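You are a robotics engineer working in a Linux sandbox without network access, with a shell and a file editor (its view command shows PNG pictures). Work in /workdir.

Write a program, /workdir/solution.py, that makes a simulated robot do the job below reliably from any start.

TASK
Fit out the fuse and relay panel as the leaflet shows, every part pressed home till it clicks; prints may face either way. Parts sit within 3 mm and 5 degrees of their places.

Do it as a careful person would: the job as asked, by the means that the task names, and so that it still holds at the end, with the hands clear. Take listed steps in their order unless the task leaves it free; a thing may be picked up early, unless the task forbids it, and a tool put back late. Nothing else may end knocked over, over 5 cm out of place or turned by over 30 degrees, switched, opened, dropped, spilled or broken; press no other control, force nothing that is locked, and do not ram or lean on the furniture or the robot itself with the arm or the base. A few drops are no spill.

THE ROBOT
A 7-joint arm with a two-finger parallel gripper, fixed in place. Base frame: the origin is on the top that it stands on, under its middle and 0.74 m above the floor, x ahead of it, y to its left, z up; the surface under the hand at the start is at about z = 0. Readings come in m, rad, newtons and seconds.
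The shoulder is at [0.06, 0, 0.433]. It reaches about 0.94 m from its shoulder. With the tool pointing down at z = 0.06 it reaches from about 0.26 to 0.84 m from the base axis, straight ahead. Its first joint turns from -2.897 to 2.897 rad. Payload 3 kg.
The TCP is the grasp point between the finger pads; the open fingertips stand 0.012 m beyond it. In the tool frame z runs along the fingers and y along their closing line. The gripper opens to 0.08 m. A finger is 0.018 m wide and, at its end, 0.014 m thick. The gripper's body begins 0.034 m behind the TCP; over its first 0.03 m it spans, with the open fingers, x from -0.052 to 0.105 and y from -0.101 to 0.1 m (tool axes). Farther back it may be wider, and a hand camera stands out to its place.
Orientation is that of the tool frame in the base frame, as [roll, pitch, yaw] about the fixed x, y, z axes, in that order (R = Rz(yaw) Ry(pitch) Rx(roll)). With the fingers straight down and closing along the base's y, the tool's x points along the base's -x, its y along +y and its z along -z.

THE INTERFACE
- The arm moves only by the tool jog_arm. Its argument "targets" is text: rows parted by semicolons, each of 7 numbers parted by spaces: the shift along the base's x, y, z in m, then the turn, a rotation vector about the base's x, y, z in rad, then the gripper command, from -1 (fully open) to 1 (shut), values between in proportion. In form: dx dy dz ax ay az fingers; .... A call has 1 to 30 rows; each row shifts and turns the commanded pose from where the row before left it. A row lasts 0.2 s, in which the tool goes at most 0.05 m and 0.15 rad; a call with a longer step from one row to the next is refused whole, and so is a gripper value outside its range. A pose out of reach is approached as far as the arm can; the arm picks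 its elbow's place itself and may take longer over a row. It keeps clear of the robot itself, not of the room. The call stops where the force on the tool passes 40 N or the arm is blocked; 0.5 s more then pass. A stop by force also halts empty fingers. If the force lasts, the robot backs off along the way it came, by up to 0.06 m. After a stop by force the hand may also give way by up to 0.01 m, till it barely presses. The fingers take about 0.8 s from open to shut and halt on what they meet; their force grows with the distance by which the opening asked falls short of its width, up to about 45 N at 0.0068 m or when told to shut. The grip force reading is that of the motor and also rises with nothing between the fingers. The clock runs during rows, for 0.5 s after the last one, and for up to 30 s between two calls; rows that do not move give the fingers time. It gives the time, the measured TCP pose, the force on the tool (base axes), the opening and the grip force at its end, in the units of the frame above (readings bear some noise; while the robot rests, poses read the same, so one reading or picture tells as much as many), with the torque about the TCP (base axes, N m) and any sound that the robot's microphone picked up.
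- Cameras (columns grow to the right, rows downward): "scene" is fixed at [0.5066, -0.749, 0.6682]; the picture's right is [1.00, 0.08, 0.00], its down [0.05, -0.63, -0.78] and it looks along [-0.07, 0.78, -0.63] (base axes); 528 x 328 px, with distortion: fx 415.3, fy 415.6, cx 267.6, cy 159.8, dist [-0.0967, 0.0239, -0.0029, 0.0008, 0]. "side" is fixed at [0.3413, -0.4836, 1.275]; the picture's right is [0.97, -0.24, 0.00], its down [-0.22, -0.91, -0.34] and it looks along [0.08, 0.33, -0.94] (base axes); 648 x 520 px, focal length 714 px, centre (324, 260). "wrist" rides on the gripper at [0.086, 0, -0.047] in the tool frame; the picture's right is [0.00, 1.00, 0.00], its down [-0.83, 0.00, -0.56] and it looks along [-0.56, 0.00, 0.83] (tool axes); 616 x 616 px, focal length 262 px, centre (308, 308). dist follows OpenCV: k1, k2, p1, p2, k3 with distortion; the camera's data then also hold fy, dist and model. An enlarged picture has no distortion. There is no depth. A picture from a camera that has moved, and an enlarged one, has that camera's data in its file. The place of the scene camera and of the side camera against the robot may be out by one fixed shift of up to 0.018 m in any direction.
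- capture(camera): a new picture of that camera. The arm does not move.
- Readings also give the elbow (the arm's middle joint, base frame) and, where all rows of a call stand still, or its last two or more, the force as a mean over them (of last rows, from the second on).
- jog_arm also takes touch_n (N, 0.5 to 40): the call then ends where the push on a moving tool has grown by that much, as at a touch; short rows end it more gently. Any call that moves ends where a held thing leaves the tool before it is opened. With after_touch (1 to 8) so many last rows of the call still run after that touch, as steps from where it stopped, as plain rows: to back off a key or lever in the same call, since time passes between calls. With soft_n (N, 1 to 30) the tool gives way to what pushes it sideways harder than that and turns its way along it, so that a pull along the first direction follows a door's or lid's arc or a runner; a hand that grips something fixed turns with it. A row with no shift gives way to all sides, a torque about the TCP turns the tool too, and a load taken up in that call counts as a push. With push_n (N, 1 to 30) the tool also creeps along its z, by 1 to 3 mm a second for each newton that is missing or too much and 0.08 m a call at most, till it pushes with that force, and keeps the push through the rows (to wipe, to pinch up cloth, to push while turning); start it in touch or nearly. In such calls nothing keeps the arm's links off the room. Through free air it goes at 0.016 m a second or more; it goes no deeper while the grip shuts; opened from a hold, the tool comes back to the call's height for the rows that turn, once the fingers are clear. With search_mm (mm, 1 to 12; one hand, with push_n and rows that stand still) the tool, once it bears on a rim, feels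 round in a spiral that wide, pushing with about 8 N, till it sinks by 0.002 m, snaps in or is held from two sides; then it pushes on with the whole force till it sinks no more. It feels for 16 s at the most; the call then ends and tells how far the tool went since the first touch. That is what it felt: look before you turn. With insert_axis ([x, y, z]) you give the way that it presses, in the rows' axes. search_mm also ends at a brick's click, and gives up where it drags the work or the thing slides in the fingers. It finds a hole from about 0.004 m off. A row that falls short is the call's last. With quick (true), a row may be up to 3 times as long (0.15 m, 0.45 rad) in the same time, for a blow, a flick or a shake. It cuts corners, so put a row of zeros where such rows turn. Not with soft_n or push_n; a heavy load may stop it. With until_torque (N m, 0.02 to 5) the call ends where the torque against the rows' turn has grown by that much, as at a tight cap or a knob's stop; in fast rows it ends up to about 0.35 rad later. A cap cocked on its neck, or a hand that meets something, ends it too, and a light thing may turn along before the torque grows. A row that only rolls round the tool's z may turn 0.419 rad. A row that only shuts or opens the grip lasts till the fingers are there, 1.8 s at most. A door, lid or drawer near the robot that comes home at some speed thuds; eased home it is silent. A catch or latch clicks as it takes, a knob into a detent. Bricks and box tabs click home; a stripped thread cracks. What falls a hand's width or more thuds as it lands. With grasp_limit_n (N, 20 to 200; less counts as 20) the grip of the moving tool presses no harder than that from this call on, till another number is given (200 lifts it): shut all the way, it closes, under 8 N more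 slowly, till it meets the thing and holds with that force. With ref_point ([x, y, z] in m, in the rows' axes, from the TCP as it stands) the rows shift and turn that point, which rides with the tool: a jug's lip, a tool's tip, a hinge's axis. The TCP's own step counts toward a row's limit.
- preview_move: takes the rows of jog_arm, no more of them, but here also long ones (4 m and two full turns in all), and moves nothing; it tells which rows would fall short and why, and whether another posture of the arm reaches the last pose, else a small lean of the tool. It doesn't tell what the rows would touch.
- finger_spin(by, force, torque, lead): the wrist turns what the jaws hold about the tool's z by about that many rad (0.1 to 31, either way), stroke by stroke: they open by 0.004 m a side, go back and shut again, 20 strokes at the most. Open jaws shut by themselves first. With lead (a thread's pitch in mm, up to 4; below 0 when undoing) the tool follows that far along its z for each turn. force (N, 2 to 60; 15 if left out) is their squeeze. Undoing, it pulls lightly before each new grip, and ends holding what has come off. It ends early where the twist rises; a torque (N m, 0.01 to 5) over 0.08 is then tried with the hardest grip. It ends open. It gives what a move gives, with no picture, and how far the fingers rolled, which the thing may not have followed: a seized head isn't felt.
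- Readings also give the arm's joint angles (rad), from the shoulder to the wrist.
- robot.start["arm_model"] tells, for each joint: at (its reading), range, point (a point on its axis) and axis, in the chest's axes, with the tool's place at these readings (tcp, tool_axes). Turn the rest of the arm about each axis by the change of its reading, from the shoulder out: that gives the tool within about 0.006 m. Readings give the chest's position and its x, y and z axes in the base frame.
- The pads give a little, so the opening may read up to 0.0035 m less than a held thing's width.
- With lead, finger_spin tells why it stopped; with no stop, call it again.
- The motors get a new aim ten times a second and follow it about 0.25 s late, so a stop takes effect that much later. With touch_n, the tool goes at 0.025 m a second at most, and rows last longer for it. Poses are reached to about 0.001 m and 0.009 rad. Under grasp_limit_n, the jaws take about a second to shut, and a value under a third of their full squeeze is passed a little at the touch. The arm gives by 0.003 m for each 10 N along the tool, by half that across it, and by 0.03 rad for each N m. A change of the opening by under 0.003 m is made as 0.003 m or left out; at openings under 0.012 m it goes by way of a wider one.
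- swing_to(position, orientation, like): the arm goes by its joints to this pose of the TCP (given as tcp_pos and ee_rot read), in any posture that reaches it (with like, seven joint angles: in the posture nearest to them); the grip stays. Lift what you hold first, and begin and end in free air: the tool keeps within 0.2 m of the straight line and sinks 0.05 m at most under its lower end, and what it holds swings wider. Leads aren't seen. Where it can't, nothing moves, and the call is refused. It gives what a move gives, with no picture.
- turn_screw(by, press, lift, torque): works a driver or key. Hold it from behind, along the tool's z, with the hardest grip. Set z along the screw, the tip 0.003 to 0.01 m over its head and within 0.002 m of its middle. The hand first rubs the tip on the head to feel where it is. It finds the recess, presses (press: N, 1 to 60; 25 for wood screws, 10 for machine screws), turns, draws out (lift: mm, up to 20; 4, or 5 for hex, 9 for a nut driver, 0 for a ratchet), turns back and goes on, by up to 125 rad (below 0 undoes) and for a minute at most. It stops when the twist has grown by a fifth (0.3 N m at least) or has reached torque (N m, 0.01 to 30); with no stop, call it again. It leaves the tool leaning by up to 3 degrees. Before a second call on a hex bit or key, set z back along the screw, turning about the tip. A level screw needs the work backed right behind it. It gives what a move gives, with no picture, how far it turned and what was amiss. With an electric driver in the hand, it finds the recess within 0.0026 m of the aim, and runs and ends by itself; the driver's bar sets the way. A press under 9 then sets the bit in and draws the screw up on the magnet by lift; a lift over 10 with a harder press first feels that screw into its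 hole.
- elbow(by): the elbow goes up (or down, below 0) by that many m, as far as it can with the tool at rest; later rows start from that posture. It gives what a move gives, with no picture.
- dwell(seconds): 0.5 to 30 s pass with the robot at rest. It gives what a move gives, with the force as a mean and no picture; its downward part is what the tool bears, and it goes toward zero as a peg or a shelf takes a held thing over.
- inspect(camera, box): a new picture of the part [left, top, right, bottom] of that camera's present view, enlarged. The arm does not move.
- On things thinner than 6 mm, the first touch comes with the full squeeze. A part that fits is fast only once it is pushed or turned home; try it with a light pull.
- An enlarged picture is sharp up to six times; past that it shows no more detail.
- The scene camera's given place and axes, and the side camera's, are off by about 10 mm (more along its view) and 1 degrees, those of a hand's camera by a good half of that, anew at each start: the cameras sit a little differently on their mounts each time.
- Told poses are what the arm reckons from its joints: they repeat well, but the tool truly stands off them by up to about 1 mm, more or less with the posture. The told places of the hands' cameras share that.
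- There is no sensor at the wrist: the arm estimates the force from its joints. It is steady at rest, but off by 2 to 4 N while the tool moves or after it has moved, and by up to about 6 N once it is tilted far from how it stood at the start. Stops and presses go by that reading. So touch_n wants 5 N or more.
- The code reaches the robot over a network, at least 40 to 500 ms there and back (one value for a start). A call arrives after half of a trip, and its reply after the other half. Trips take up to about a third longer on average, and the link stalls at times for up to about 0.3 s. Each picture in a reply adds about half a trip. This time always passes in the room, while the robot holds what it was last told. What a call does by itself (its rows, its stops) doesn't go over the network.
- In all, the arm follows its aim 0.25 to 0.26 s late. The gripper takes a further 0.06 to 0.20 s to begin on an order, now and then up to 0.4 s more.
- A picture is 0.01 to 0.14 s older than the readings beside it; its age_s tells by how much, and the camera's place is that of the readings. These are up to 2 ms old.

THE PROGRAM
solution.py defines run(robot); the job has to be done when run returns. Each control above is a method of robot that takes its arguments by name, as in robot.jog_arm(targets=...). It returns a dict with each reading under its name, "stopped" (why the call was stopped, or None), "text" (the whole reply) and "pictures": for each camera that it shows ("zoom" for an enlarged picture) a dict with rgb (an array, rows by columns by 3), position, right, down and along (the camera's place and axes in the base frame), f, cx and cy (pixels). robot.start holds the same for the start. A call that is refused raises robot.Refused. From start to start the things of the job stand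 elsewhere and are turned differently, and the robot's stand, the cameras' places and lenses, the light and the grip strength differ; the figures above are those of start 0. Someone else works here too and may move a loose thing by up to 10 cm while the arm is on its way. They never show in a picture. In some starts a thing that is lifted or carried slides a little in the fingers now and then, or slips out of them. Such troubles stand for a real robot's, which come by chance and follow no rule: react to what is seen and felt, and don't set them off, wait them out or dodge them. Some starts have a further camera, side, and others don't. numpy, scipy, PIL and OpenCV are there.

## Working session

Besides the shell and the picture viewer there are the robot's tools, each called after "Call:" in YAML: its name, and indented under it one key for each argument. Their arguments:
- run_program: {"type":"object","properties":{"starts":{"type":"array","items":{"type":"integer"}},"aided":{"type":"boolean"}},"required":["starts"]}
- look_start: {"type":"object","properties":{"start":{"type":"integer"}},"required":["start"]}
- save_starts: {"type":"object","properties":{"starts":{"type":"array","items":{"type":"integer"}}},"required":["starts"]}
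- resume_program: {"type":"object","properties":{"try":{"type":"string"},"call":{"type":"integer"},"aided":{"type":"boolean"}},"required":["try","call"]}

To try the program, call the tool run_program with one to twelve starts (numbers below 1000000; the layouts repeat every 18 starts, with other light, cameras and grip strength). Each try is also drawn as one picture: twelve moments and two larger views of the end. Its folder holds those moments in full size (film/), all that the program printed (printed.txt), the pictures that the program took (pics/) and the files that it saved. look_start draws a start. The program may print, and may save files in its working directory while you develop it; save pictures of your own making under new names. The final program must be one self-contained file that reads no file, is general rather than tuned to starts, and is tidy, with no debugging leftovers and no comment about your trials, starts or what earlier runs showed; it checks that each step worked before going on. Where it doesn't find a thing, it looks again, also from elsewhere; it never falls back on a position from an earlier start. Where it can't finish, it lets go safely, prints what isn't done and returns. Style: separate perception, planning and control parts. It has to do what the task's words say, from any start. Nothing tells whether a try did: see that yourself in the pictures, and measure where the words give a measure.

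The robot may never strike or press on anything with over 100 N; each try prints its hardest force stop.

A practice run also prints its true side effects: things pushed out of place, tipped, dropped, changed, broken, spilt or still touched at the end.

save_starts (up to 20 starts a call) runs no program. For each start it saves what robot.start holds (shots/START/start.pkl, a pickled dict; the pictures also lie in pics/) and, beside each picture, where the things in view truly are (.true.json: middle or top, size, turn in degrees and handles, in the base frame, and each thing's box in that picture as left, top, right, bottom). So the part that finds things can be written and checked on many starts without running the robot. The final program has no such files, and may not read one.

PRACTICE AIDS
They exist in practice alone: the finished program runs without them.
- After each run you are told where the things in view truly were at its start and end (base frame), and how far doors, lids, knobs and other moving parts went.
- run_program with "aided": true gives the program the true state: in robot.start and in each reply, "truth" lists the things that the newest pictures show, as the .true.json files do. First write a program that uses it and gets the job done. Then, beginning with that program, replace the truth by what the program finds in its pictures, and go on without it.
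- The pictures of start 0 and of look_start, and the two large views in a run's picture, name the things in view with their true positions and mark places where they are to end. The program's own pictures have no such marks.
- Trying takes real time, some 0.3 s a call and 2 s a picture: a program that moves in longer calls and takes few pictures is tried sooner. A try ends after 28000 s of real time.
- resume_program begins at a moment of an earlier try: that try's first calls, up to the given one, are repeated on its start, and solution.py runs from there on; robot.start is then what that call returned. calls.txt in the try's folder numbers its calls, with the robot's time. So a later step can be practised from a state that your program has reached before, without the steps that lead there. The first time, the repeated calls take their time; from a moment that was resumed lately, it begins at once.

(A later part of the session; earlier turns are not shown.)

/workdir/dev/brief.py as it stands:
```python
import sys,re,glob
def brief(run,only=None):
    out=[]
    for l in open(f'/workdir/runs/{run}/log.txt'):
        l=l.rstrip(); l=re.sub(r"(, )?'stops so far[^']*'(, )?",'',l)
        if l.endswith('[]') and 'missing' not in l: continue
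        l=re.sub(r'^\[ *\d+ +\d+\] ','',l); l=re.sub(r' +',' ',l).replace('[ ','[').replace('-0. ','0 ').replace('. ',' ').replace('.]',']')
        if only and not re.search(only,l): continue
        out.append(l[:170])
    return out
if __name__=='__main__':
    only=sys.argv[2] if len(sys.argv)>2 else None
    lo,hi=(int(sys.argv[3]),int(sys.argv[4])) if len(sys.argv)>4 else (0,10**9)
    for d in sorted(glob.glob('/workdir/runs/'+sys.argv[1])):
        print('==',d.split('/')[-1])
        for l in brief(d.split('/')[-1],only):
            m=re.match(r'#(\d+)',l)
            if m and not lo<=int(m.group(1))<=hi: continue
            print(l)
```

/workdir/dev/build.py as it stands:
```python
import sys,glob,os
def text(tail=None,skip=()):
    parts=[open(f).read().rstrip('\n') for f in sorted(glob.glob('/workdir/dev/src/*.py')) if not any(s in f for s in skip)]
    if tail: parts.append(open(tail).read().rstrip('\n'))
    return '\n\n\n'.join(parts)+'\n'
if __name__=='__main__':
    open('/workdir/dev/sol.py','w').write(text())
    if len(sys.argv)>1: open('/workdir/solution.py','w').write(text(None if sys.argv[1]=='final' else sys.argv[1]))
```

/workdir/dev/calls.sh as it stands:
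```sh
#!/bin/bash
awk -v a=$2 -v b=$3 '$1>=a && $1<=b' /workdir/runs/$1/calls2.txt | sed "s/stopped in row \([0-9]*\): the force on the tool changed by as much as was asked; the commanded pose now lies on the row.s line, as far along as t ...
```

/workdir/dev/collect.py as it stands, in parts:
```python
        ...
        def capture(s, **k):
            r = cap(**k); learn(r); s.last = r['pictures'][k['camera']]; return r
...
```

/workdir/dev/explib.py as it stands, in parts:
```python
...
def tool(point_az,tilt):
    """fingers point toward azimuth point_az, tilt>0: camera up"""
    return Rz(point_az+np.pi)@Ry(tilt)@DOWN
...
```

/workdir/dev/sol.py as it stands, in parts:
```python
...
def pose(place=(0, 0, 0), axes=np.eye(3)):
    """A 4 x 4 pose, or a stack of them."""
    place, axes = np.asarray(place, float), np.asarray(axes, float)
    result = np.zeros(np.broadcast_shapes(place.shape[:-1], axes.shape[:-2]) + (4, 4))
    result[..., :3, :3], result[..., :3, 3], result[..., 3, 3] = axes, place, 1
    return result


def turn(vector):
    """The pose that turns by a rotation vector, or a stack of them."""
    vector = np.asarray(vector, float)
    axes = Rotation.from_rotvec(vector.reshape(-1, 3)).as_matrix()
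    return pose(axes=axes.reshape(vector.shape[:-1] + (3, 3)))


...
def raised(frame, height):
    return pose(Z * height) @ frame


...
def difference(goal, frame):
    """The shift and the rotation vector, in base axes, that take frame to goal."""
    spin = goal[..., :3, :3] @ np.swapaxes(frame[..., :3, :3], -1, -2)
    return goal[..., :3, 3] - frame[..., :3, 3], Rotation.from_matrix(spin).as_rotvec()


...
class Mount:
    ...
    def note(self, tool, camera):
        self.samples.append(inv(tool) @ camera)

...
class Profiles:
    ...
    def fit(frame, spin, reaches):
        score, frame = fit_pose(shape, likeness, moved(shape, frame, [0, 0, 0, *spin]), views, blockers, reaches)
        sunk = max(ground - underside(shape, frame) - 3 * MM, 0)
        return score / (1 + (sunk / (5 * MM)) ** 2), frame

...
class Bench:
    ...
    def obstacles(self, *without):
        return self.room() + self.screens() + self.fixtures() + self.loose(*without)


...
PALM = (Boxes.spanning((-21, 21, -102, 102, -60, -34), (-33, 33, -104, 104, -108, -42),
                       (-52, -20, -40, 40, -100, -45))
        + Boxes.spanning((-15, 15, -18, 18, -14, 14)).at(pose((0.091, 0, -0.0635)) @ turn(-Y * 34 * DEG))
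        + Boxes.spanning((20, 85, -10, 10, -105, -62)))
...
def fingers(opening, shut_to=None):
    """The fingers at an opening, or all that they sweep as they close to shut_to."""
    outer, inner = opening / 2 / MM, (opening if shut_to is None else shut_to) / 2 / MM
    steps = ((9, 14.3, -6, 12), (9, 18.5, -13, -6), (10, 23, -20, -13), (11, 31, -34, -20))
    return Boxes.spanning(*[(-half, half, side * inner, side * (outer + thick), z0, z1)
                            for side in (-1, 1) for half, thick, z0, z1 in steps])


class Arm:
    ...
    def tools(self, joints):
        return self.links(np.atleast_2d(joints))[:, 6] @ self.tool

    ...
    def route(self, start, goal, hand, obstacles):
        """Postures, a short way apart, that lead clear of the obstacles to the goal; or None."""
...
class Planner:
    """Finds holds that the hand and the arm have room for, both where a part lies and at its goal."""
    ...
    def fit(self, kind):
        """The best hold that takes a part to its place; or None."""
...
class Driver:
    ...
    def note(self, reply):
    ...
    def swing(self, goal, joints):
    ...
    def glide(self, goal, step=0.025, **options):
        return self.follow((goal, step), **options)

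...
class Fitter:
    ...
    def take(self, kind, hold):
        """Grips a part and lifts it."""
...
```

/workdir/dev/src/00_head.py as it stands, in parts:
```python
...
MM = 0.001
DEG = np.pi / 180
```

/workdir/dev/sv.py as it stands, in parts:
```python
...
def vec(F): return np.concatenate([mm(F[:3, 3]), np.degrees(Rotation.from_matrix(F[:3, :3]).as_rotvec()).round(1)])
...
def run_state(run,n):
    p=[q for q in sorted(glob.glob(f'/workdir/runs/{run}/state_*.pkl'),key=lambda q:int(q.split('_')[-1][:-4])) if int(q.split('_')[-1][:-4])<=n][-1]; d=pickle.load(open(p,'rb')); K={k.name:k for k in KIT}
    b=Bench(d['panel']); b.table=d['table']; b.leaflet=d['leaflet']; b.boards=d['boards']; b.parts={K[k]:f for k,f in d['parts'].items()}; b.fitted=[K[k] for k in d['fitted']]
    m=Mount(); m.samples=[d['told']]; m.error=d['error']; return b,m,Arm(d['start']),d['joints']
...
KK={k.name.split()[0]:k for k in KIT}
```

```bash
cd /workdir && python3 dev/brief.py '023_*' | cut -c1-150
```

```text
== 023_start1
#62 stock 2 missing [] off []
#62 surveyed [-4.4 3 -9 -0.2 -0.3 -0.3]
#70 examine 20 A fuse True 0.77 [-274.3 -33.3 10.3] [0 1 0.04] err [1.1 -0.2 0 ] tilt 88/87
#70 take 20 A fuse move cost 6.2 lean 52->52 closing [1 0 0] [0 13.7 7.1]
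#74 sight 0.91 [-0.3 0.2 0 ] -0.1
#75 down 1.4 [-1.4 -0.3 1.4 0 -0.1 0 ]
#77 took 17.6 of 21.1
#83 set down [-100 -200 2.3]
#91 examine 20 A fuse True 0.81 [-99.7 -197.7 2.3] [0 1 0.04] err [-0.2 -0.5 0 ] tilt 88/87
#91 take 20 A fuse FIT cost 3.0 lean 50->38 closing [1 0 -0] [0 12.8 13 ]
#95 sight 0.96 [0.1 0.2 0 ] -0.1
#96 down 0.7 [-0.8 -0.3 0.9 0.2 0 0 ]
#98 took 18.2 of 19.1
#103 panel [0.4 0.2 -0.1 0 0 0 ]
#105 held False [-0.2 -0.2 -0.1] [0.9 0.2 0.1] err [0.2 -0.2 -0.2] tilt 0/2
#106 enter [-0.7 0 0.2] F12
#115 DONE 20 A fuse
#115 press 0.3 F19c
end 116 456480
== 023_start17
#57 stock 2 missing [] off []
#57 surveyed [3.1 1.9 6.6 0.6 0 -0.2]
#61 REFUSED swing_to it found no way there; nothing moved
#61 travel TROUBLE the arm refused a swing: it found no way there; nothing moved
#62 REFUSED swing_to it found no way there; nothing moved
#62 travel TROUBLE the arm refused a swing: it found no way there; nothing moved
#68 examine 30 A fuse True 0.68 [-371.8 -21.2 2.3] [0 1 0.04] err [-0.1 -0.5 0.1] tilt 88/87
#68 slide 30 A fuse lean 42 [0 80 0]
#72 sight 0.53 [0.2 0.6 0 ] -2.6
#75 slid to [-371.6 58.8 2.3]
#80 REFUSED swing_to it found no way there; nothing moved
#80 travel TROUBLE the arm refused a swing: it found no way there; nothing moved
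#81 REFUSED swing_to it found no way there; nothing moved
#81 travel TROUBLE the arm refused a swing: it found no way there; nothing moved
#82 REFUSED swing_to it found no way there; nothing moved
#82 travel TROUBLE the arm refused a swing: it found no way there; nothing moved
#84 examine 30 A fuse True 0.66 [-371.4 58.8 2.3] [0 1 0.04] err [0.2 -0.5 0.1] tilt 88/87
#84 take 30 A fuse FIT cost 3.2 lean 52->36 closing [1 0 -0] [0 12.6 14.5]
#87 REFUSED swing_to it found no way there; nothing moved
#87 travel TROUBLE the arm refused a swing: it found no way there; nothing moved
#92 REFUSED swing_to it found no way there; nothing moved
#92 travel TROUBLE the arm refused a swing: it found no way there; nothing moved
#93 REFUSED swing_to it found no way there; nothing moved
#93 travel TROUBLE the arm refused a swing: it found no way there; nothing moved
#94 REFUSED swing_to it found no way there; nothing moved
#94 travel TROUBLE the arm refused a swing: it found no way there; nothing moved
#96 examine 30 A fuse True 0.68 [-371.4 58.8 2.3] [0 1 0.04] err [0.1 -0.5 0.1] tilt 88/87
#96 take 30 A fuse FIT cost 4.7 lean 52->36 closing [1 0 -0] [0 12.6 14.5]
#99 REFUSED swing_to it found no way there; nothing moved
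#99 travel TROUBLE the arm refused a swing: it found no way there; nothing moved
#104 REFUSED swing_to it found no way there; nothing moved
#104 travel TROUBLE the arm refused a swing: it found no way there; nothing moved
#105 REFUSED swing_to it found no way there; nothing moved
#105 travel TROUBLE the arm refused a swing: it found no way there; nothing moved
#106 REFUSED swing_to it found no way there; nothing moved
#106 travel TROUBLE the arm refused a swing: it found no way there; nothing moved
#108 examine 30 A fuse True 0.67 [-371.6 58.7 2.3] [0 1 0.04] err [0 -0.6 0.1] tilt 88/87
#108 take 30 A fuse FIT cost 5.9 lean 44->44 closing [1 0 0] [0 13 14.1]
#110 REFUSED swing_to it found no way there; nothing moved
#110 travel TROUBLE the arm refused a swing: it found no way there; nothing moved
#115 REFUSED swing_to it found no way there; nothing moved
#115 travel TROUBLE the arm refused a swing: it found no way there; nothing moved
#116 REFUSED swing_to it found no way there; nothing moved
#116 travel TROUBLE the arm refused a swing: it found no way there; nothing moved
#117 REFUSED swing_to it found no way there; nothing moved
#117 travel TROUBLE the arm refused a swing: it found no way there; nothing moved
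#119 examine 30 A fuse True 0.66 [-371.4 58.7 2.3] [0 1 0.04] err [0.2 -0.6 0.1] tilt 88/87
#119 take 30 A fuse move cost 1.8 lean 0->0 closing [-1 0 -0] [0 10.5 5.4]
#123 sight 0.77 [0.2 0.4 0 ] -0.0
#124 down 0.6 [0.2 0.8 0.8 0 -0.1 0 ]
#126 took 18.1 of 19.1
#133 set down [250 -240 2.3]
#139 examine 30 A fuse True 0.74 [250 -239.9 2.3] [0 1 0.04] err [-0.3 -1 0.1] tilt 88/87
#139 take 30 A fuse FIT cost 3.2 lean 52->36 closing [1 0 0] [0 12.6 14.5]
#145 sight 0.89 [0.1 -0.2 0 ] 0.2
#146 reach_down TROUBLE the fingers met something beside the 30 A fuse
#156 examine 30 A fuse True 0.68 [250 -239.8 2.3] [0 1 0.04] err [-0.3 -1 0.1] tilt 88/87
#156 take 30 A fuse FIT cost 4.7 lean 52->36 closing [1 0 -0] [0 12.6 14.5]
#162 sight 0.91 [0 -0.2 0 ] 0.2
#163 down 0.8 [-0.7 -0.1 1 0.2 0.1 0 ]
#165 took 18.1 of 19.1
#170 panel [0.2 -0.1 0 0 0 0 ]
#172 enter [-0.6 -0.7 -1.1] F8c
#179 DONE 30 A fuse
#179 press 0.7 F15c
end 180 461336
== 023_start4
#62 stock 2 missing [] off []
#62 surveyed [-3.6 6.5 -3.2 -0.3 0.3 -0.5]
#73 examine 15 A fuse True 0.70 [-331.8 -135 2.3] [0 1 0.04] err [0.1 1.1 -0.1] tilt 88/87
#73 slide 15 A fuse lean 36 [-160 60 0]
#77 sight 0.59 [-0.4 -0.1 0 ] -2.1
#81 slid to [-171.9 -195.2 2.3]
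#89 examine 15 A fuse False 0.09 [-171.9 -195.2 2.3] [0 1 0.04] err [-134.9 61.1 -0.1] tilt 88/87
#128 stock 2 missing [] off []
#138 examine 15 A fuse True 0.67 [-306.8 -133.9 2.3] [0 1 0.04] err [-0.2 0.1 -0.1] tilt 88/87
#138 take 15 A fuse move cost 4.6 lean 30->30 closing [1 0 0] [0 13.3 7.1]
#145 sight 0.81 [0.1 -0.3 0 ] -0.0
#146 down 0.8 [0.3 0.3 1.4 0.1 0 0 ]
#148 took 18.2 of 21.1
#154 set down [0 -280 2.3]
#162 examine 15 A fuse True 0.69 [-2.1 -283.2 2.3] [0 1 0.04] err [0.6 0.5 -0.1] tilt 88/87
#162 take 15 A fuse FIT cost 3.0 lean 52->36 closing [1 0 0] [0 12.7 13 ]
#167 sight 0.90 [-0.6 -0.6 0 ] -0.1
#168 jog_arm ['stopped in row 17: the force on the tool passed its limit at 40 N (the readings are from after the stop); the ']
#168 down 0.9 [-1 0.6 0.6 0.3 0 -0.1]
#170 took 18.4 of 19.1
#175 panel [0.1 0.1 -0.2 0 0 0 ]
#177 held False [0.4 0.2 0.5] [-1 -0.2 0 ] err [0.1 0 -0.9] tilt 0/1
#178 enter [-0.8 0.2 0.3] F12
#185 DONE 15 A fuse
#185 press 0.7 F18c
end 186 454592
== 023_start5
#58 stock 2 missing [] off []
#58 surveyed [-0.6 0.2 9.8 -0.3 0.2 0.1]
#65 examine 30 A fuse True 0.53 [-294.5 -159.1 2.3] [0 1 0.04] err [0.3 -1.2 0 ] tilt 88/87
#65 take 30 A fuse move cost 4.7 lean 42->42 closing [1 0 0] [0 14 12.1]
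#69 sight 0.91 [0 0.1 0 ] -0.1
#70 down 0.7 [-0.9 -1.1 1.8 0 0.1 -0.3]
#72 took 18.1 of 19.1
#77 set down [0 -280 2.3]
#87 examine 30 A fuse True 0.55 [0.3 -281.1 2.3] [0 1 0.04] err [0.3 -0.9 0 ] tilt 88/87
#87 take 30 A fuse FIT cost 3.2 lean 52->36 closing [1 0 0] [0 12.6 14.5]
#91 sight 0.88 [-0.1 -0.1 0 ] 0.2
#92 down 0.4 [-1.3 0.4 0.2 -0.1 -0.1 0.1]
#94 took 18.1 of 19.1
#99 panel [0.4 0 -0.5 0 0 0.1]
#101 held False [-0.2 -0.1 -0.7] [-0.3 0 0.1] err [0 -0.9 0.2] tilt 0/1
#102 enter [-0.3 -0.2 -1.6] F7c
#109 DONE 30 A fuse
#109 press 0.8 F12c
end 110 462648
== 023_start6
#56 stock 2 missing [] off []
#56 surveyed [-2 1.3 -1 0.3 -0.2 -0.6]
#63 examine fuse cover True 0.19 [5.9 82 13.7] [0.03 0.16 0.99] err [0.3 1.4 -1.3] tilt 9/10
#63 slide fuse cover lean 0 [-240 290 0]
#69 sight 0.13 [0.1 0.2 0 ] -0.1
#74 slid to [-368.8 117.7 13.7]
#82 examine fuse cover False 0.01 [-368.8 117.7 13.7] [0.03 0.16 0.99] err [-243.7 288.4 3.7] tilt 9/0
#121 stock 2 missing [] off []
#128 examine fuse cover True 0.15 [7.2 86.7 10 ] [0 0 1] err [0.6 0.8 0 ] tilt 0/0
#128 slide fuse cover lean 0 [-230 300 0]
#132 sight 0.14 [-0.1 0.1 0 ] -0.0
#137 slid to [-367.5 136.5 10 ]
#145 examine fuse cover True 0.17 [-351.1 137.8 10 ] [0 0 1] err [0.1 0.1 0 ] tilt 0/0
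#145 take fuse cover FIT cost 0.7 lean 0->0 closing [0 1 0] [0 0 16.5]
#149 sight 0.15 [-0.5 0.1 0 ] 0.1
#150 down 0.0 [0.1 -0.1 -0.7 -0.1 -0.2 0 ]
#152 took 32.3 of 33.0
#155 panel [0.3 0.4 -0.1 0 0 0 ]
#157 held False [-0.2 -0.2 0.4] [0.2 -0.1 0.1] err [0.2 0.6 -0.8] tilt 0/0
#158 enter [0 0.5 -0.9] F8
#165 DONE fuse cover
#165 press -0.6 F19c
end 166 463076
== 023_start7
#61 stock 2 missing [] off []
#61 surveyed [2 2.2 -2.3 -0.5 0 0.1]
#68 examine 20 A fuse True 0.77 [-349.8 -104.8 2.3] [0 1 0.04] err [-0.4 -0.2 0.2] tilt 88/87
#68 slide 20 A fuse lean 46 [-10 130 0]
#72 sight 0.99 [0.2 0.2 0 ] -0.1
#75 slid to [-359.8 25.2 2.3]
#83 examine 20 A fuse False 0.02 [-359.8 25.2 2.3] [0 1 0.04] err [-0.4 108.8 0.2] tilt 88/87
#121 stock 2 missing [] off []
#131 examine 20 A fuse True 0.78 [-359.8 -84.1 2.3] [0 1 0.04] err [-0.2 -0.4 0.2] tilt 88/87
#131 slide 20 A fuse lean 42 [0 110 0]
#135 sight 0.47 [-0.6 0.5 0 ] 3.1
#138 slid to [-359.7 25.9 2.3]
#146 examine 20 A fuse True 0.76 [-360.3 24.2 2.3] [0 1 0.04] err [-0.9 -0.2 0.2] tilt 88/87
#146 take 20 A fuse FIT cost 3.3 lean 44->44 closing [1 0 -0] [0 13.1 13.1]
#151 sight 0.89 [0.7 0.1 0 ] -0.2
#152 down 0.8 [-1.3 0.5 0.3 0.1 0.1 -0.2]
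#154 took 18.0 of 19.1
#157 panel [-1 0 -0.5 0 -0.1 0.1]
#159 held False [0 0.1 -0.7] [-0.9 0.1 0.1] err [-0.7 0.3 -0.2] tilt 0/1
#160 enter [-0.1 0.3 0.4] F12
#169 DONE 20 A fuse
#169 press 0.6 F16c
end 170 454588
```

```bash
cd /workdir && cat dev/calls.sh; show(){ awk -v a=$2 -v b=$3 '$1>=a && $1<=b' runs/$1/calls2.txt | sed "s/'targets': //; s/0\.000000/0/g" | cut -c1-290; }; echo; show 023_start4 78 81; echo; show 023_start7 73 75;show 023_start7 136 138; echo; show 023_start17 73 75; show 023_start17 144 147; echo; show 023_start17 58 68
```

```text
#!/bin/bash
awk -v a=$2 -v b=$3 '$1>=a && $1<=b' /workdir/runs/$1/calls2.txt | sed "s/stopped in row \([0-9]*\): the force on the tool changed by as much as was asked; the commanded pose now lies on the row.s line, as far along as the tool got/STOP \1/; s/-\?0\.000000/0/g; s/'targets': //; s/jog_arm //; s/'mean force: [^']*'//" | sed "s/'stops so far[^']*'//; s/stopped in row \([0-9]*\): the force on the tool passed[^']*/FORCE \1/" | cut -c1-${4:-230}

78 126.8 jog_arm {'-0.000044 -0.000017 -0.004875 0 0 0 1.000000 x17', 'touch_n': 6} [0.8831, 0.1062, 0.0204] [-3.14, -0.63, 0.106] F [0.9, 2.0, 2.1] w 0.0 28.7 ["stopped in row 17: the force on the tool changed by as much as was asked; the commanded pose now lies on the row's line, as far 
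79 133.6 jog_arm {'0 0 -0.002000 0 0 0 1.000000 x30'} [0.7574, 0.1455, 0.0173] [-3.138, -0.632, 0.107] F [3.8, 0.0, 0.7] w 0.0 29.0 []
80 136.3 jog_arm {'-0.005000 0 0 0 0 0 1.000000 x9'} [0.723, 0.1658, 0.0179] [-3.138, -0.632, 0.107] F [2.2, 0.6, -1.2] w 0.0 28.7 []
81 138.5 jog_arm {'0 0 0.005000 0 0 0 1.000000 x7'} [0.7212, 0.1659, 0.1284] [-3.14, -0.625, 0.1] F [3.4, 0.3, 1.2] w 0.0 28.5 []

73 92.4 jog_arm {'-0.000701 -0.003410 -0.003386 0 0 0 1.000000 x16', 'touch_n': 6} [0.1517, 0.2303, 0.0202] [-3.135, -0.803, -1.786] F [3.1, 0.3, 1.9] w 0.0 24.5 ["stopped in row 14: the force on the tool changed by as much as was asked; the commanded pose now lies on the row's line, as fa
74 98.6 jog_arm {'0 0 -0.002000 0 0 0 1.000000 x28'} [0.1414, 0.3602, 0.0177] [-3.136, -0.805, -1.783] F [2.6, 0.1, 0.9] w 0.0 23.9 []
75 100.6 jog_arm {'0 0 0.005000 0 0 0 1.000000 x7'} [0.141, 0.3568, 0.1291] [3.136, -0.799, -1.775] F [2.6, 0.0, 2.1] w 0.0 24.3 []
136 175.4 jog_arm {'-0.000073 0.000057 -0.004875 0 0 0 1.000000 x17', 'touch_n': 6} [0.1403, 0.2485, 0.0203] [3.14, -0.731, -1.988] F [0.6, 1.1, 3.4] w 0.0 19.0 ["stopped in row 16: the force on the tool changed by as much as was asked; the commanded pose now lies on the row's line, as far
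137 180.6 jog_arm {'0 0 -0.002000 0 0 0 1.000000 x23'} [0.1405, 0.3572, 0.02] [-3.14, -0.734, -1.99] F [2.2, -2.0, 9.7] w 0.0 18.9 []
138 182.6 jog_arm {'0 0 0.005000 0 0 0 1.000000 x7'} [0.1418, 0.3555, 0.1293] [3.14, -0.73, -1.988] F [1.8, 1.0, -0.7] w 0.0 18.3 []

73 110.4 jog_arm {'0.000021 0.000073 -0.004875 0 0 0 1.000000 x17', 'touch_n': 6} [-0.0222, 0.2594, 0.0203] [-3.141, -0.736, -1.464] F [-0.7, 0.3, 3.2] w 0.0 23.1 ["stopped in row 15: the force on the tool changed by as much as was asked; the commanded pose now lies on the row's line, as f
74 114.6 jog_arm {'0 0 -0.002000 0 0 0 1.000000 x17'} [-0.0227, 0.3392, 0.0198] [3.138, -0.738, -1.461] F [-1.9, -2.4, 9.1] w 0.0 22.8 []
75 116.8 jog_arm {'0 0 0.005000 0 0 0 1.000000 x7'} [-0.0229, 0.3385, 0.1293] [-3.142, -0.729, -1.471] F [-1.2, -0.1, 0.1] w 0.0 23.1 []
144 221.9 jog_arm {'0 0 -0.010833 0 0 0 0.347500 x6'} [0.5941, 0.0355, 0.0608] [3.138, -0.909, 0.672] F [1.1, -3.4, 1.4] w 0.0263 0.0 []
146 224.9 jog_arm {'0.000018 -0.000027 -0.004444 0 -0 0.000308 0.347500 x18', 'touch_n': 6} [0.5942, 0.0354, 0.0334] [3.138, -0.909, 0.67] F [-0.7, 1.5, 2.6] w 0.0263 0.2 ["stopped in row 8: the force on the tool changed by as much as was asked; the commanded pose now lies on the row's lin
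147 227.2 jog_arm {'0 0 0.005000 0 0 0 0.347500 x7'} [0.5936, 0.0346, 0.125] [-3.138, -0.904, 0.669] F [0.8, -2.1, 0.4] w 0.0263 0.1 []

58 86.3 swing_to {} [0.0874, 0.2917, 0.1245] [2.547, -0.367, -1.861] F [0.5, -1.1, 1.2] w 0.0799 0.2 []
60 89.2 swing_to {} [0.0375, 0.3077, 0.109] [3.068, -0.387, -1.694] F [0.5, -0.6, -0.6] w 0.0799 0.1 []
63 91.7 swing_to {} [0.0122, 0.3073, 0.1313] [-2.916, -0.279, -2.202] F [-0.4, 0.2, 1.6] w 0.0799 0.0 []
64 93.5 swing_to {} [-0.0242, 0.3085, 0.1626] [-2.848, -0.036, -2.634] F [0.7, -0.3, 0.2] w 0.0799 0.0 []
66 96.0 swing_to {} [-0.0225, 0.3185, 0.1586] [-2.936, -0.244, -2.126] F [0.9, -0.3, 2.7] w 0.0799 0.1 []
67 97.9 swing_to {} [-0.0202, 0.3289, 0.154] [3.138, -0.338, -1.573] F [0.0, -0.2, 2.0] w 0.0799 0.0 []
```

```bash
cd /workdir/dev && cat > exp_drag.py <<'E'
class D(Driver):
    def __init__(s, robot):
        s.robot = robot; s.command = 1.0; s.clicks = 0; s.note(robot.start if 'tcp_pos' in robot.start else robot.dwell(seconds=0.5)); s.aim = s.tool
def run(robot):
    np.set_printoptions(suppress=True, precision=1)
    d = D(robot); t0 = d.tool
    def show(tag):
        t = [t for t in robot.capture(camera='wrist')['truth'] if NAME in t['name']]
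        print(tag, (d.tool[:3, 3] - t0[:3, 3]) / MM, d.force, t and ((np.array(t[0]['centre']) - d.tool[:3, 3]) / MM, t[0]['yaw'], t[0]['tilt']))
    show('start')
    pressed = raised(d.aim, -DEPTH * MM); d.glide(pressed); show('pressed')
    for shift in PATH:
        d.glide(pose(np.array([*shift, 0]) * MM) @ pressed, 5.1 * MM); show(shift)
NAME = 'twenty'; DEPTH = 2; PATH = [(0, 10), (-10, 20), (-10, 30), (-10, 50), (-10, 70), (-20, 80), (-10, 90), (-10, 130)]
E
python3 build.py exp_drag.py
```

```text
(no output)
```

Call:
resume_program:
  try: "023_start7"
  call: 73
  aided: true

```text
start 7: the program ran to its end; ended at 105 s after 19 calls; force stops 0; side effects: none; picture: runs/024_start7/film.png
truly, at the start (base frame, m): five amp fuse middle [0.526, 0.414, 0.002], turned -141.0 degrees; ten amp fuse middle [0.433, 0.178, 0.002], turned 3.0 degrees; twenty amp fuse middle [0.148, 0.227, 0.002], turned 147.0 degrees; fifteen amp fuse middle [0.382, 0.093, 0.002], turned -152.0 degrees; seven and a half amp fuse middle [0.31, 0.286, 0.01], turned 37.0 degrees; thirty amp fuse middle [0.234, 0.462, 0.002], turned -136.0 degrees; starter relay middle [0.704, 0.115, 0.014], turned -176.0 degrees; lamp relay middle [0.574, 0.415, 0.01], turned -177.0 degrees; flasher unit middle [0.75, 0.419, 0.013], turned 97.0 degrees; ignition unit middle [0.744, 0.343, 0.023], turned -98.0 degrees; diode block middle [0.858, 0.237, 0.013], turned 66.0 degrees; test port bung middle [0.814, 0.364, 0.009], turned -122.0 degrees; fuse cover middle [0.386, 0.467, 0.01], turned 173.0 degrees; fuse parts board middle [0.271, 0.302, 0.009], turned 1.0 degrees; leaflet middle [0.451, 0.618, 0.133], turned 0.0 degrees; freeze spray can middle [0.0, 0.66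, 0.103], turned 8.0 degrees
truly, at the end (base frame, m): five amp fuse middle [0.526, 0.414, 0.002], turned -141.0 degrees; ten amp fuse middle [0.433, 0.178, 0.002], turned 3.0 degrees; twenty amp fuse middle [0.142, 0.234, 0.002], turned 144.0 degrees; fifteen amp fuse middle [0.382, 0.093, 0.002], turned -152.0 degrees; seven and a half amp fuse middle [0.31, 0.286, 0.01], turned 37.0 degrees; thirty amp fuse middle [0.234, 0.462, 0.002], turned -136.0 degrees; starter relay middle [0.704, 0.115, 0.014], turned -176.0 degrees; lamp relay middle [0.574, 0.415, 0.01], turned -177.0 degrees; flasher unit middle [0.75, 0.419, 0.013], turned 97.0 degrees; ignition unit middle [0.744, 0.343, 0.023], turned -98.0 degrees; diode block middle [0.858, 0.237, 0.013], turned 66.0 degrees; test port bung middle [0.814, 0.364, 0.009], turned -122.0 degrees; fuse cover middle [0.386, 0.467, 0.01], turned 173.0 degrees; fuse parts board middle [0.271, 0.302, 0.009], turned 1.0 degrees; freeze spray can middle [0.0, 0.66, 0.103], turned 8.0 degrees; leaflet middle [0.451, 0.618, 0.133], turned 0.0 degrees
start [0. 0. 0.] [3.1 0.3 1.9] (array([ -5. ,  -3.4, -17.1]), 143.0, 89)
pressed [-0.1  0.4 -0.5] [1.9 0.1 7.2] (array([ -4.9,  -3.8, -16.6]), 139.0, 89)
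(0, 10) [-0.3  8.2 -0.3] [ 3.7 -4.  11.1] (array([ -4.7,  -8.6, -14.8]), 69.0, 86)
(-10, 20) [-10.1  19.5  -2.8] [1.2 0.4 1.1] (array([  0.1, -15.9, -15.3]), 144.0, 87)
(-10, 30) [-9.8 29.9 -2.6] [ 1.8 -0.3  1.3] (array([ -0.2, -26.3, -15.5]), 144.0, 87)
(-10, 50) [-10.2  49.6  -2.3] [2.3 0.6 0.6] (array([  0.2, -46. , -15.8]), 144.0, 87)
(-10, 70) [-9.8 69.8 -2.7] [ 2.1 -0.1  0.8] (array([ -0.2, -66.2, -15.4]), 144.0, 87)
(-20, 80) [-19.7  79.8  -2.5] [ 1.7  0.1 -0.1] (array([  9.7, -76.2, -15.6]), 144.0, 87)
(-10, 90) [-9.8 89.2 -2.5] [0.5 0.5 0. ] (array([ -0.2, -85.6, -15.6]), 144.0, 87)
(-10, 130) [-10.3 129.4  -2.5] [ 1.9 -0.2  0.3] (array([   0.3, -125.8,  -15.6]), 144.0, 87)
```

```bash
cd /workdir/dev && sed -n 58,66p ../runs/023_start17/calls.txt | cut -c1-300; sed -n 84,88p ../runs/023_start17/calls.txt | cut -c1-300; bash calls.sh 023_start17 83 91; cat > t_tmp.py <<'E'
from sv import *
b,m,arm,q=run_state('023_start17',84); k=KK['30']
h=Planner(arm,b,q).fit(k); print(q, h.take.joints, vec(h.take.hover))
way=arm.route(q,h.take.joints,PALM+fingers(h.opening),b.obstacles())
for j in way: print(j.round(2),vec(arm.tools(j)[0]))
print(arm.low,arm.high)
E
python3 build.py; python3 t_tmp.py
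```

```text
58 86.3 s swing_to
59 86.6 s inspect
60 89.2 s swing_to
61 91.7 s swing_to
62 93.5 s swing_to
63 93.8 s inspect
64 96.0 s swing_to
65 97.9 s swing_to
66 98.2 s inspect
84 135.6 s inspect
85 138.2 s swing_to
86 141.0 s swing_to
87 141.4 s inspect
88 143.1 s jog_arm
83 126.2 swing_to {} [0.013, 0.3999, 0.1546] [-3.114, -0.337, -2.112] F [-2.2, 0.1, 0.4] w 0.0 22.2 []
85 129.0 {'0 0 0 0 0 0 0.347500 x1', 'grasp_limit_n': 200} [0.0128, 0.3998, 0.1546] [-3.115, -0.335, -2.11] F [-2.2, 0.2, 0.4] w 0.0259 0.0 []
86 130.8 swing_to {} [-0.0238, 0.3436, 0.1289] [-3.006, -0.564, -1.155] F [-0.2, -1.0, 1.7] w 0.0259 0.1 []
88 133.2 swing_to {} [0.0022, 0.3373, 0.1324] [2.822, -0.42, -1.482] F [-1.1, 0.1, 1.0] w 0.0259 0.0 []
89 135.2 swing_to {} [0.075, 0.3439, 0.1399] [2.613, -0.197, -1.988] F [-1.7, 0.0, -0.3] w 0.0259 0.1 []
91 138.2 swing_to {} [-0.0034, 0.3377, 0.1436] [3.133, -0.361, -1.784] F [-2.1, -1.7, 1.8] w 0.0259 0.0 []
[ 1.653  0.298 -0.003  2.496  0.281  0.66   0.365] [ 2.18   0.484 -0.062  2.426 -0.755  1.046 -0.229] [-29.7 337.9 125.1 158.6 -10.3  77.4]
[ 1.92  0.39 -0.03  2.46 -0.24  0.85  0.07] [-23.6 343.  128.6 137.8 -86.3  45.5]
[ 2.18  0.48 -0.06  2.43 -0.76  1.05 -0.23] [-29.7 337.9 125.1 158.6 -10.3  77.4]
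[-2.862 -1.728 -2.862  0.105 -2.862 -0.576 -3.648] [2.862 1.728 2.862 3.037 2.862 3.124 2.077]
```

```bash
cd /workdir/dev && sed -n 80,82p ../runs/023_start17/calls.txt; cat > exp_swing.py <<'E'
class D(Driver):
    def __init__(s, robot):
        s.robot = robot; s.command = 0.3475; s.clicks = 0; s.note(robot.start if 'tcp_pos' in robot.start else robot.dwell(seconds=0.5)); s.aim = s.tool
def run(robot):
    np.set_printoptions(suppress=True, precision=2)
    d = D(robot); print(d.joints)
    goal = pose(np.array([-29.7, 337.9, 125.1]) * MM) @ turn(np.array([158.6, -10.3, 77.4]) * DEG); q = np.array([2.18, 0.484, -0.062, 2.426, -0.755, 1.046, -0.229])
    shift, spin = difference(goal, d.tool)
    r = robot.preview_move(targets=' '.join('%.5f' % v for v in (*shift, *spin, d.command))); print(r['text'][:500])
    home, q0 = d.tool, d.joints
    for dx, dy, dz in ((0, 0, 0), (0, 0, 0.02), (0, 0, 0.05), (0, 0.02, 0), (0, 0.05, 0), (0.03, 0, 0), (0.08, 0, 0)):
        g = pose([dx, dy, dz]) @ goal
        try:
            d.swing(g, q); print(dx, dy, dz, 'ok', d.joints); d.swing(home, q0)
        except Trouble as e: print(dx, dy, dz, e)
    print(d.glide(goal), d.joints, d.reply['text'][-300:])
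    try: d.swing(home, q0); print('back ok')
    except Trouble as e: print('back', e)
E
python3 build.py exp_swing.py
```

```text
80 129.0 s jog_arm
81 130.8 s swing_to
82 133.2 s swing_to
```

Call:
resume_program:
  try: "023_start17"
  call: 81
  aided: true

```text
start 17: the program ran to its end; ended at 146 s after 13 calls; force stops 0; side effects: none; picture: runs/025_start17/film.png
truly, at the start (base frame, m): five amp fuse middle [0.083, 0.374, 0.002], turned -76.0 degrees; ten amp fuse middle [0.296, 0.171, 0.002], turned -166.0 degrees; twenty amp fuse middle [0.407, 0.4, 0.002], turned 114.0 degrees; fifteen amp fuse middle [0.249, 0.193, 0.002], turned -149.0 degrees; seven and a half amp fuse middle [0.298, 0.198, 0.002], turned 81.0 degrees; thirty amp fuse middle [-0.019, 0.257, 0.002], turned -8.0 degrees; starter relay middle [0.441, 0.202, 0.012], turned -32.0 degrees; lamp relay middle [0.728, 0.264, 0.01], turned -38.0 degrees; flasher unit middle [0.374, 0.175, 0.013], turned -59.0 degrees; ignition unit middle [0.57, 0.117, 0.011], turned -36.0 degrees; diode block middle [0.365, 0.012, 0.007], turned -83.0 degrees; test port bung middle [0.658, 0.142, 0.009], turned -31.0 degrees; fuse cover middle [0.206, 0.375, 0.014], turned 74.0 degrees; leaflet middle [0.368, 0.56, 0.133], turned -1.0 degrees; fuse parts board middle [0.11, 0.25, 0.009], turned 0.0 degrees
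truly, at the end (base frame, m): five amp fuse middle [0.083, 0.374, 0.002], turned -76.0 degrees; ten amp fuse middle [0.296, 0.171, 0.002], turned -166.0 degrees; twenty amp fuse middle [0.407, 0.4, 0.002], turned 114.0 degrees; fifteen amp fuse middle [0.249, 0.193, 0.002], turned -149.0 degrees; seven and a half amp fuse middle [0.298, 0.198, 0.002], turned 81.0 degrees; thirty amp fuse middle [-0.018, 0.337, 0.002], turned -8.0 degrees; starter relay middle [0.441, 0.202, 0.012], turned -32.0 degrees; lamp relay middle [0.728, 0.264, 0.01], turned -38.0 degrees; flasher unit middle [0.374, 0.175, 0.013], turned -59.0 degrees; ignition unit middle [0.57, 0.117, 0.011], turned -36.0 degrees; diode block middle [0.365, 0.012, 0.007], turned -83.0 degrees; test port bung middle [0.658, 0.142, 0.009], turned -31.0 degrees; fuse cover middle [0.206, 0.375, 0.014], turned 74.0 degrees; fuse parts board middle [0.11, 0.25, 0.009], turned 0.0 degrees; freeze spray can middle [-0.15, 0.61, 0.103], turned 8.0 degrees; leaflet middle [0.368, 0.56, 0.133], turned -1.0 degrees
[ 1.87  0.39  0.01  2.46 -0.26  0.86  0.08]
every row is in reach
0 0 0 the arm refused a swing: it found no way there; nothing moved
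0 0 0.02 ok [ 2.12  0.42 -0.    2.45 -0.77  1.09 -0.24]
0 0 0.05 ok [ 2.12  0.33  0.01  2.47 -0.74  1.14 -0.29]
0 0.02 0 the arm refused a swing: it found no way there; nothing moved
0 0.05 0 the arm refused a swing: it found no way there; nothing moved
0.03 0 0 the arm refused a swing: it found no way there; nothing moved
0.08 0 0 ok [ 2.05  0.44 -0.12  2.54 -0.94  0.95 -0.22]
True [ 1.99  0.49  0.11  2.41 -0.83  1.11 -0.18] .05, -0.05]
grip_width: 0.0259
finger_force: 0.1
joint angles: [1.993, 0.489, 0.113, 2.412, -0.826, 1.108, -0.18]
elbow: [-0.039, 0.197, 0.6739]
joints allow a turn about the tool's z of: [0.0, -3.665]
chest position: [0.0, 0.0, 0.4332]
chest axes: [[1.0, 0.0, 0.0], [0.0, 1.0, 0.0], [0.0, 0.0, 1.0]]
back ok
```

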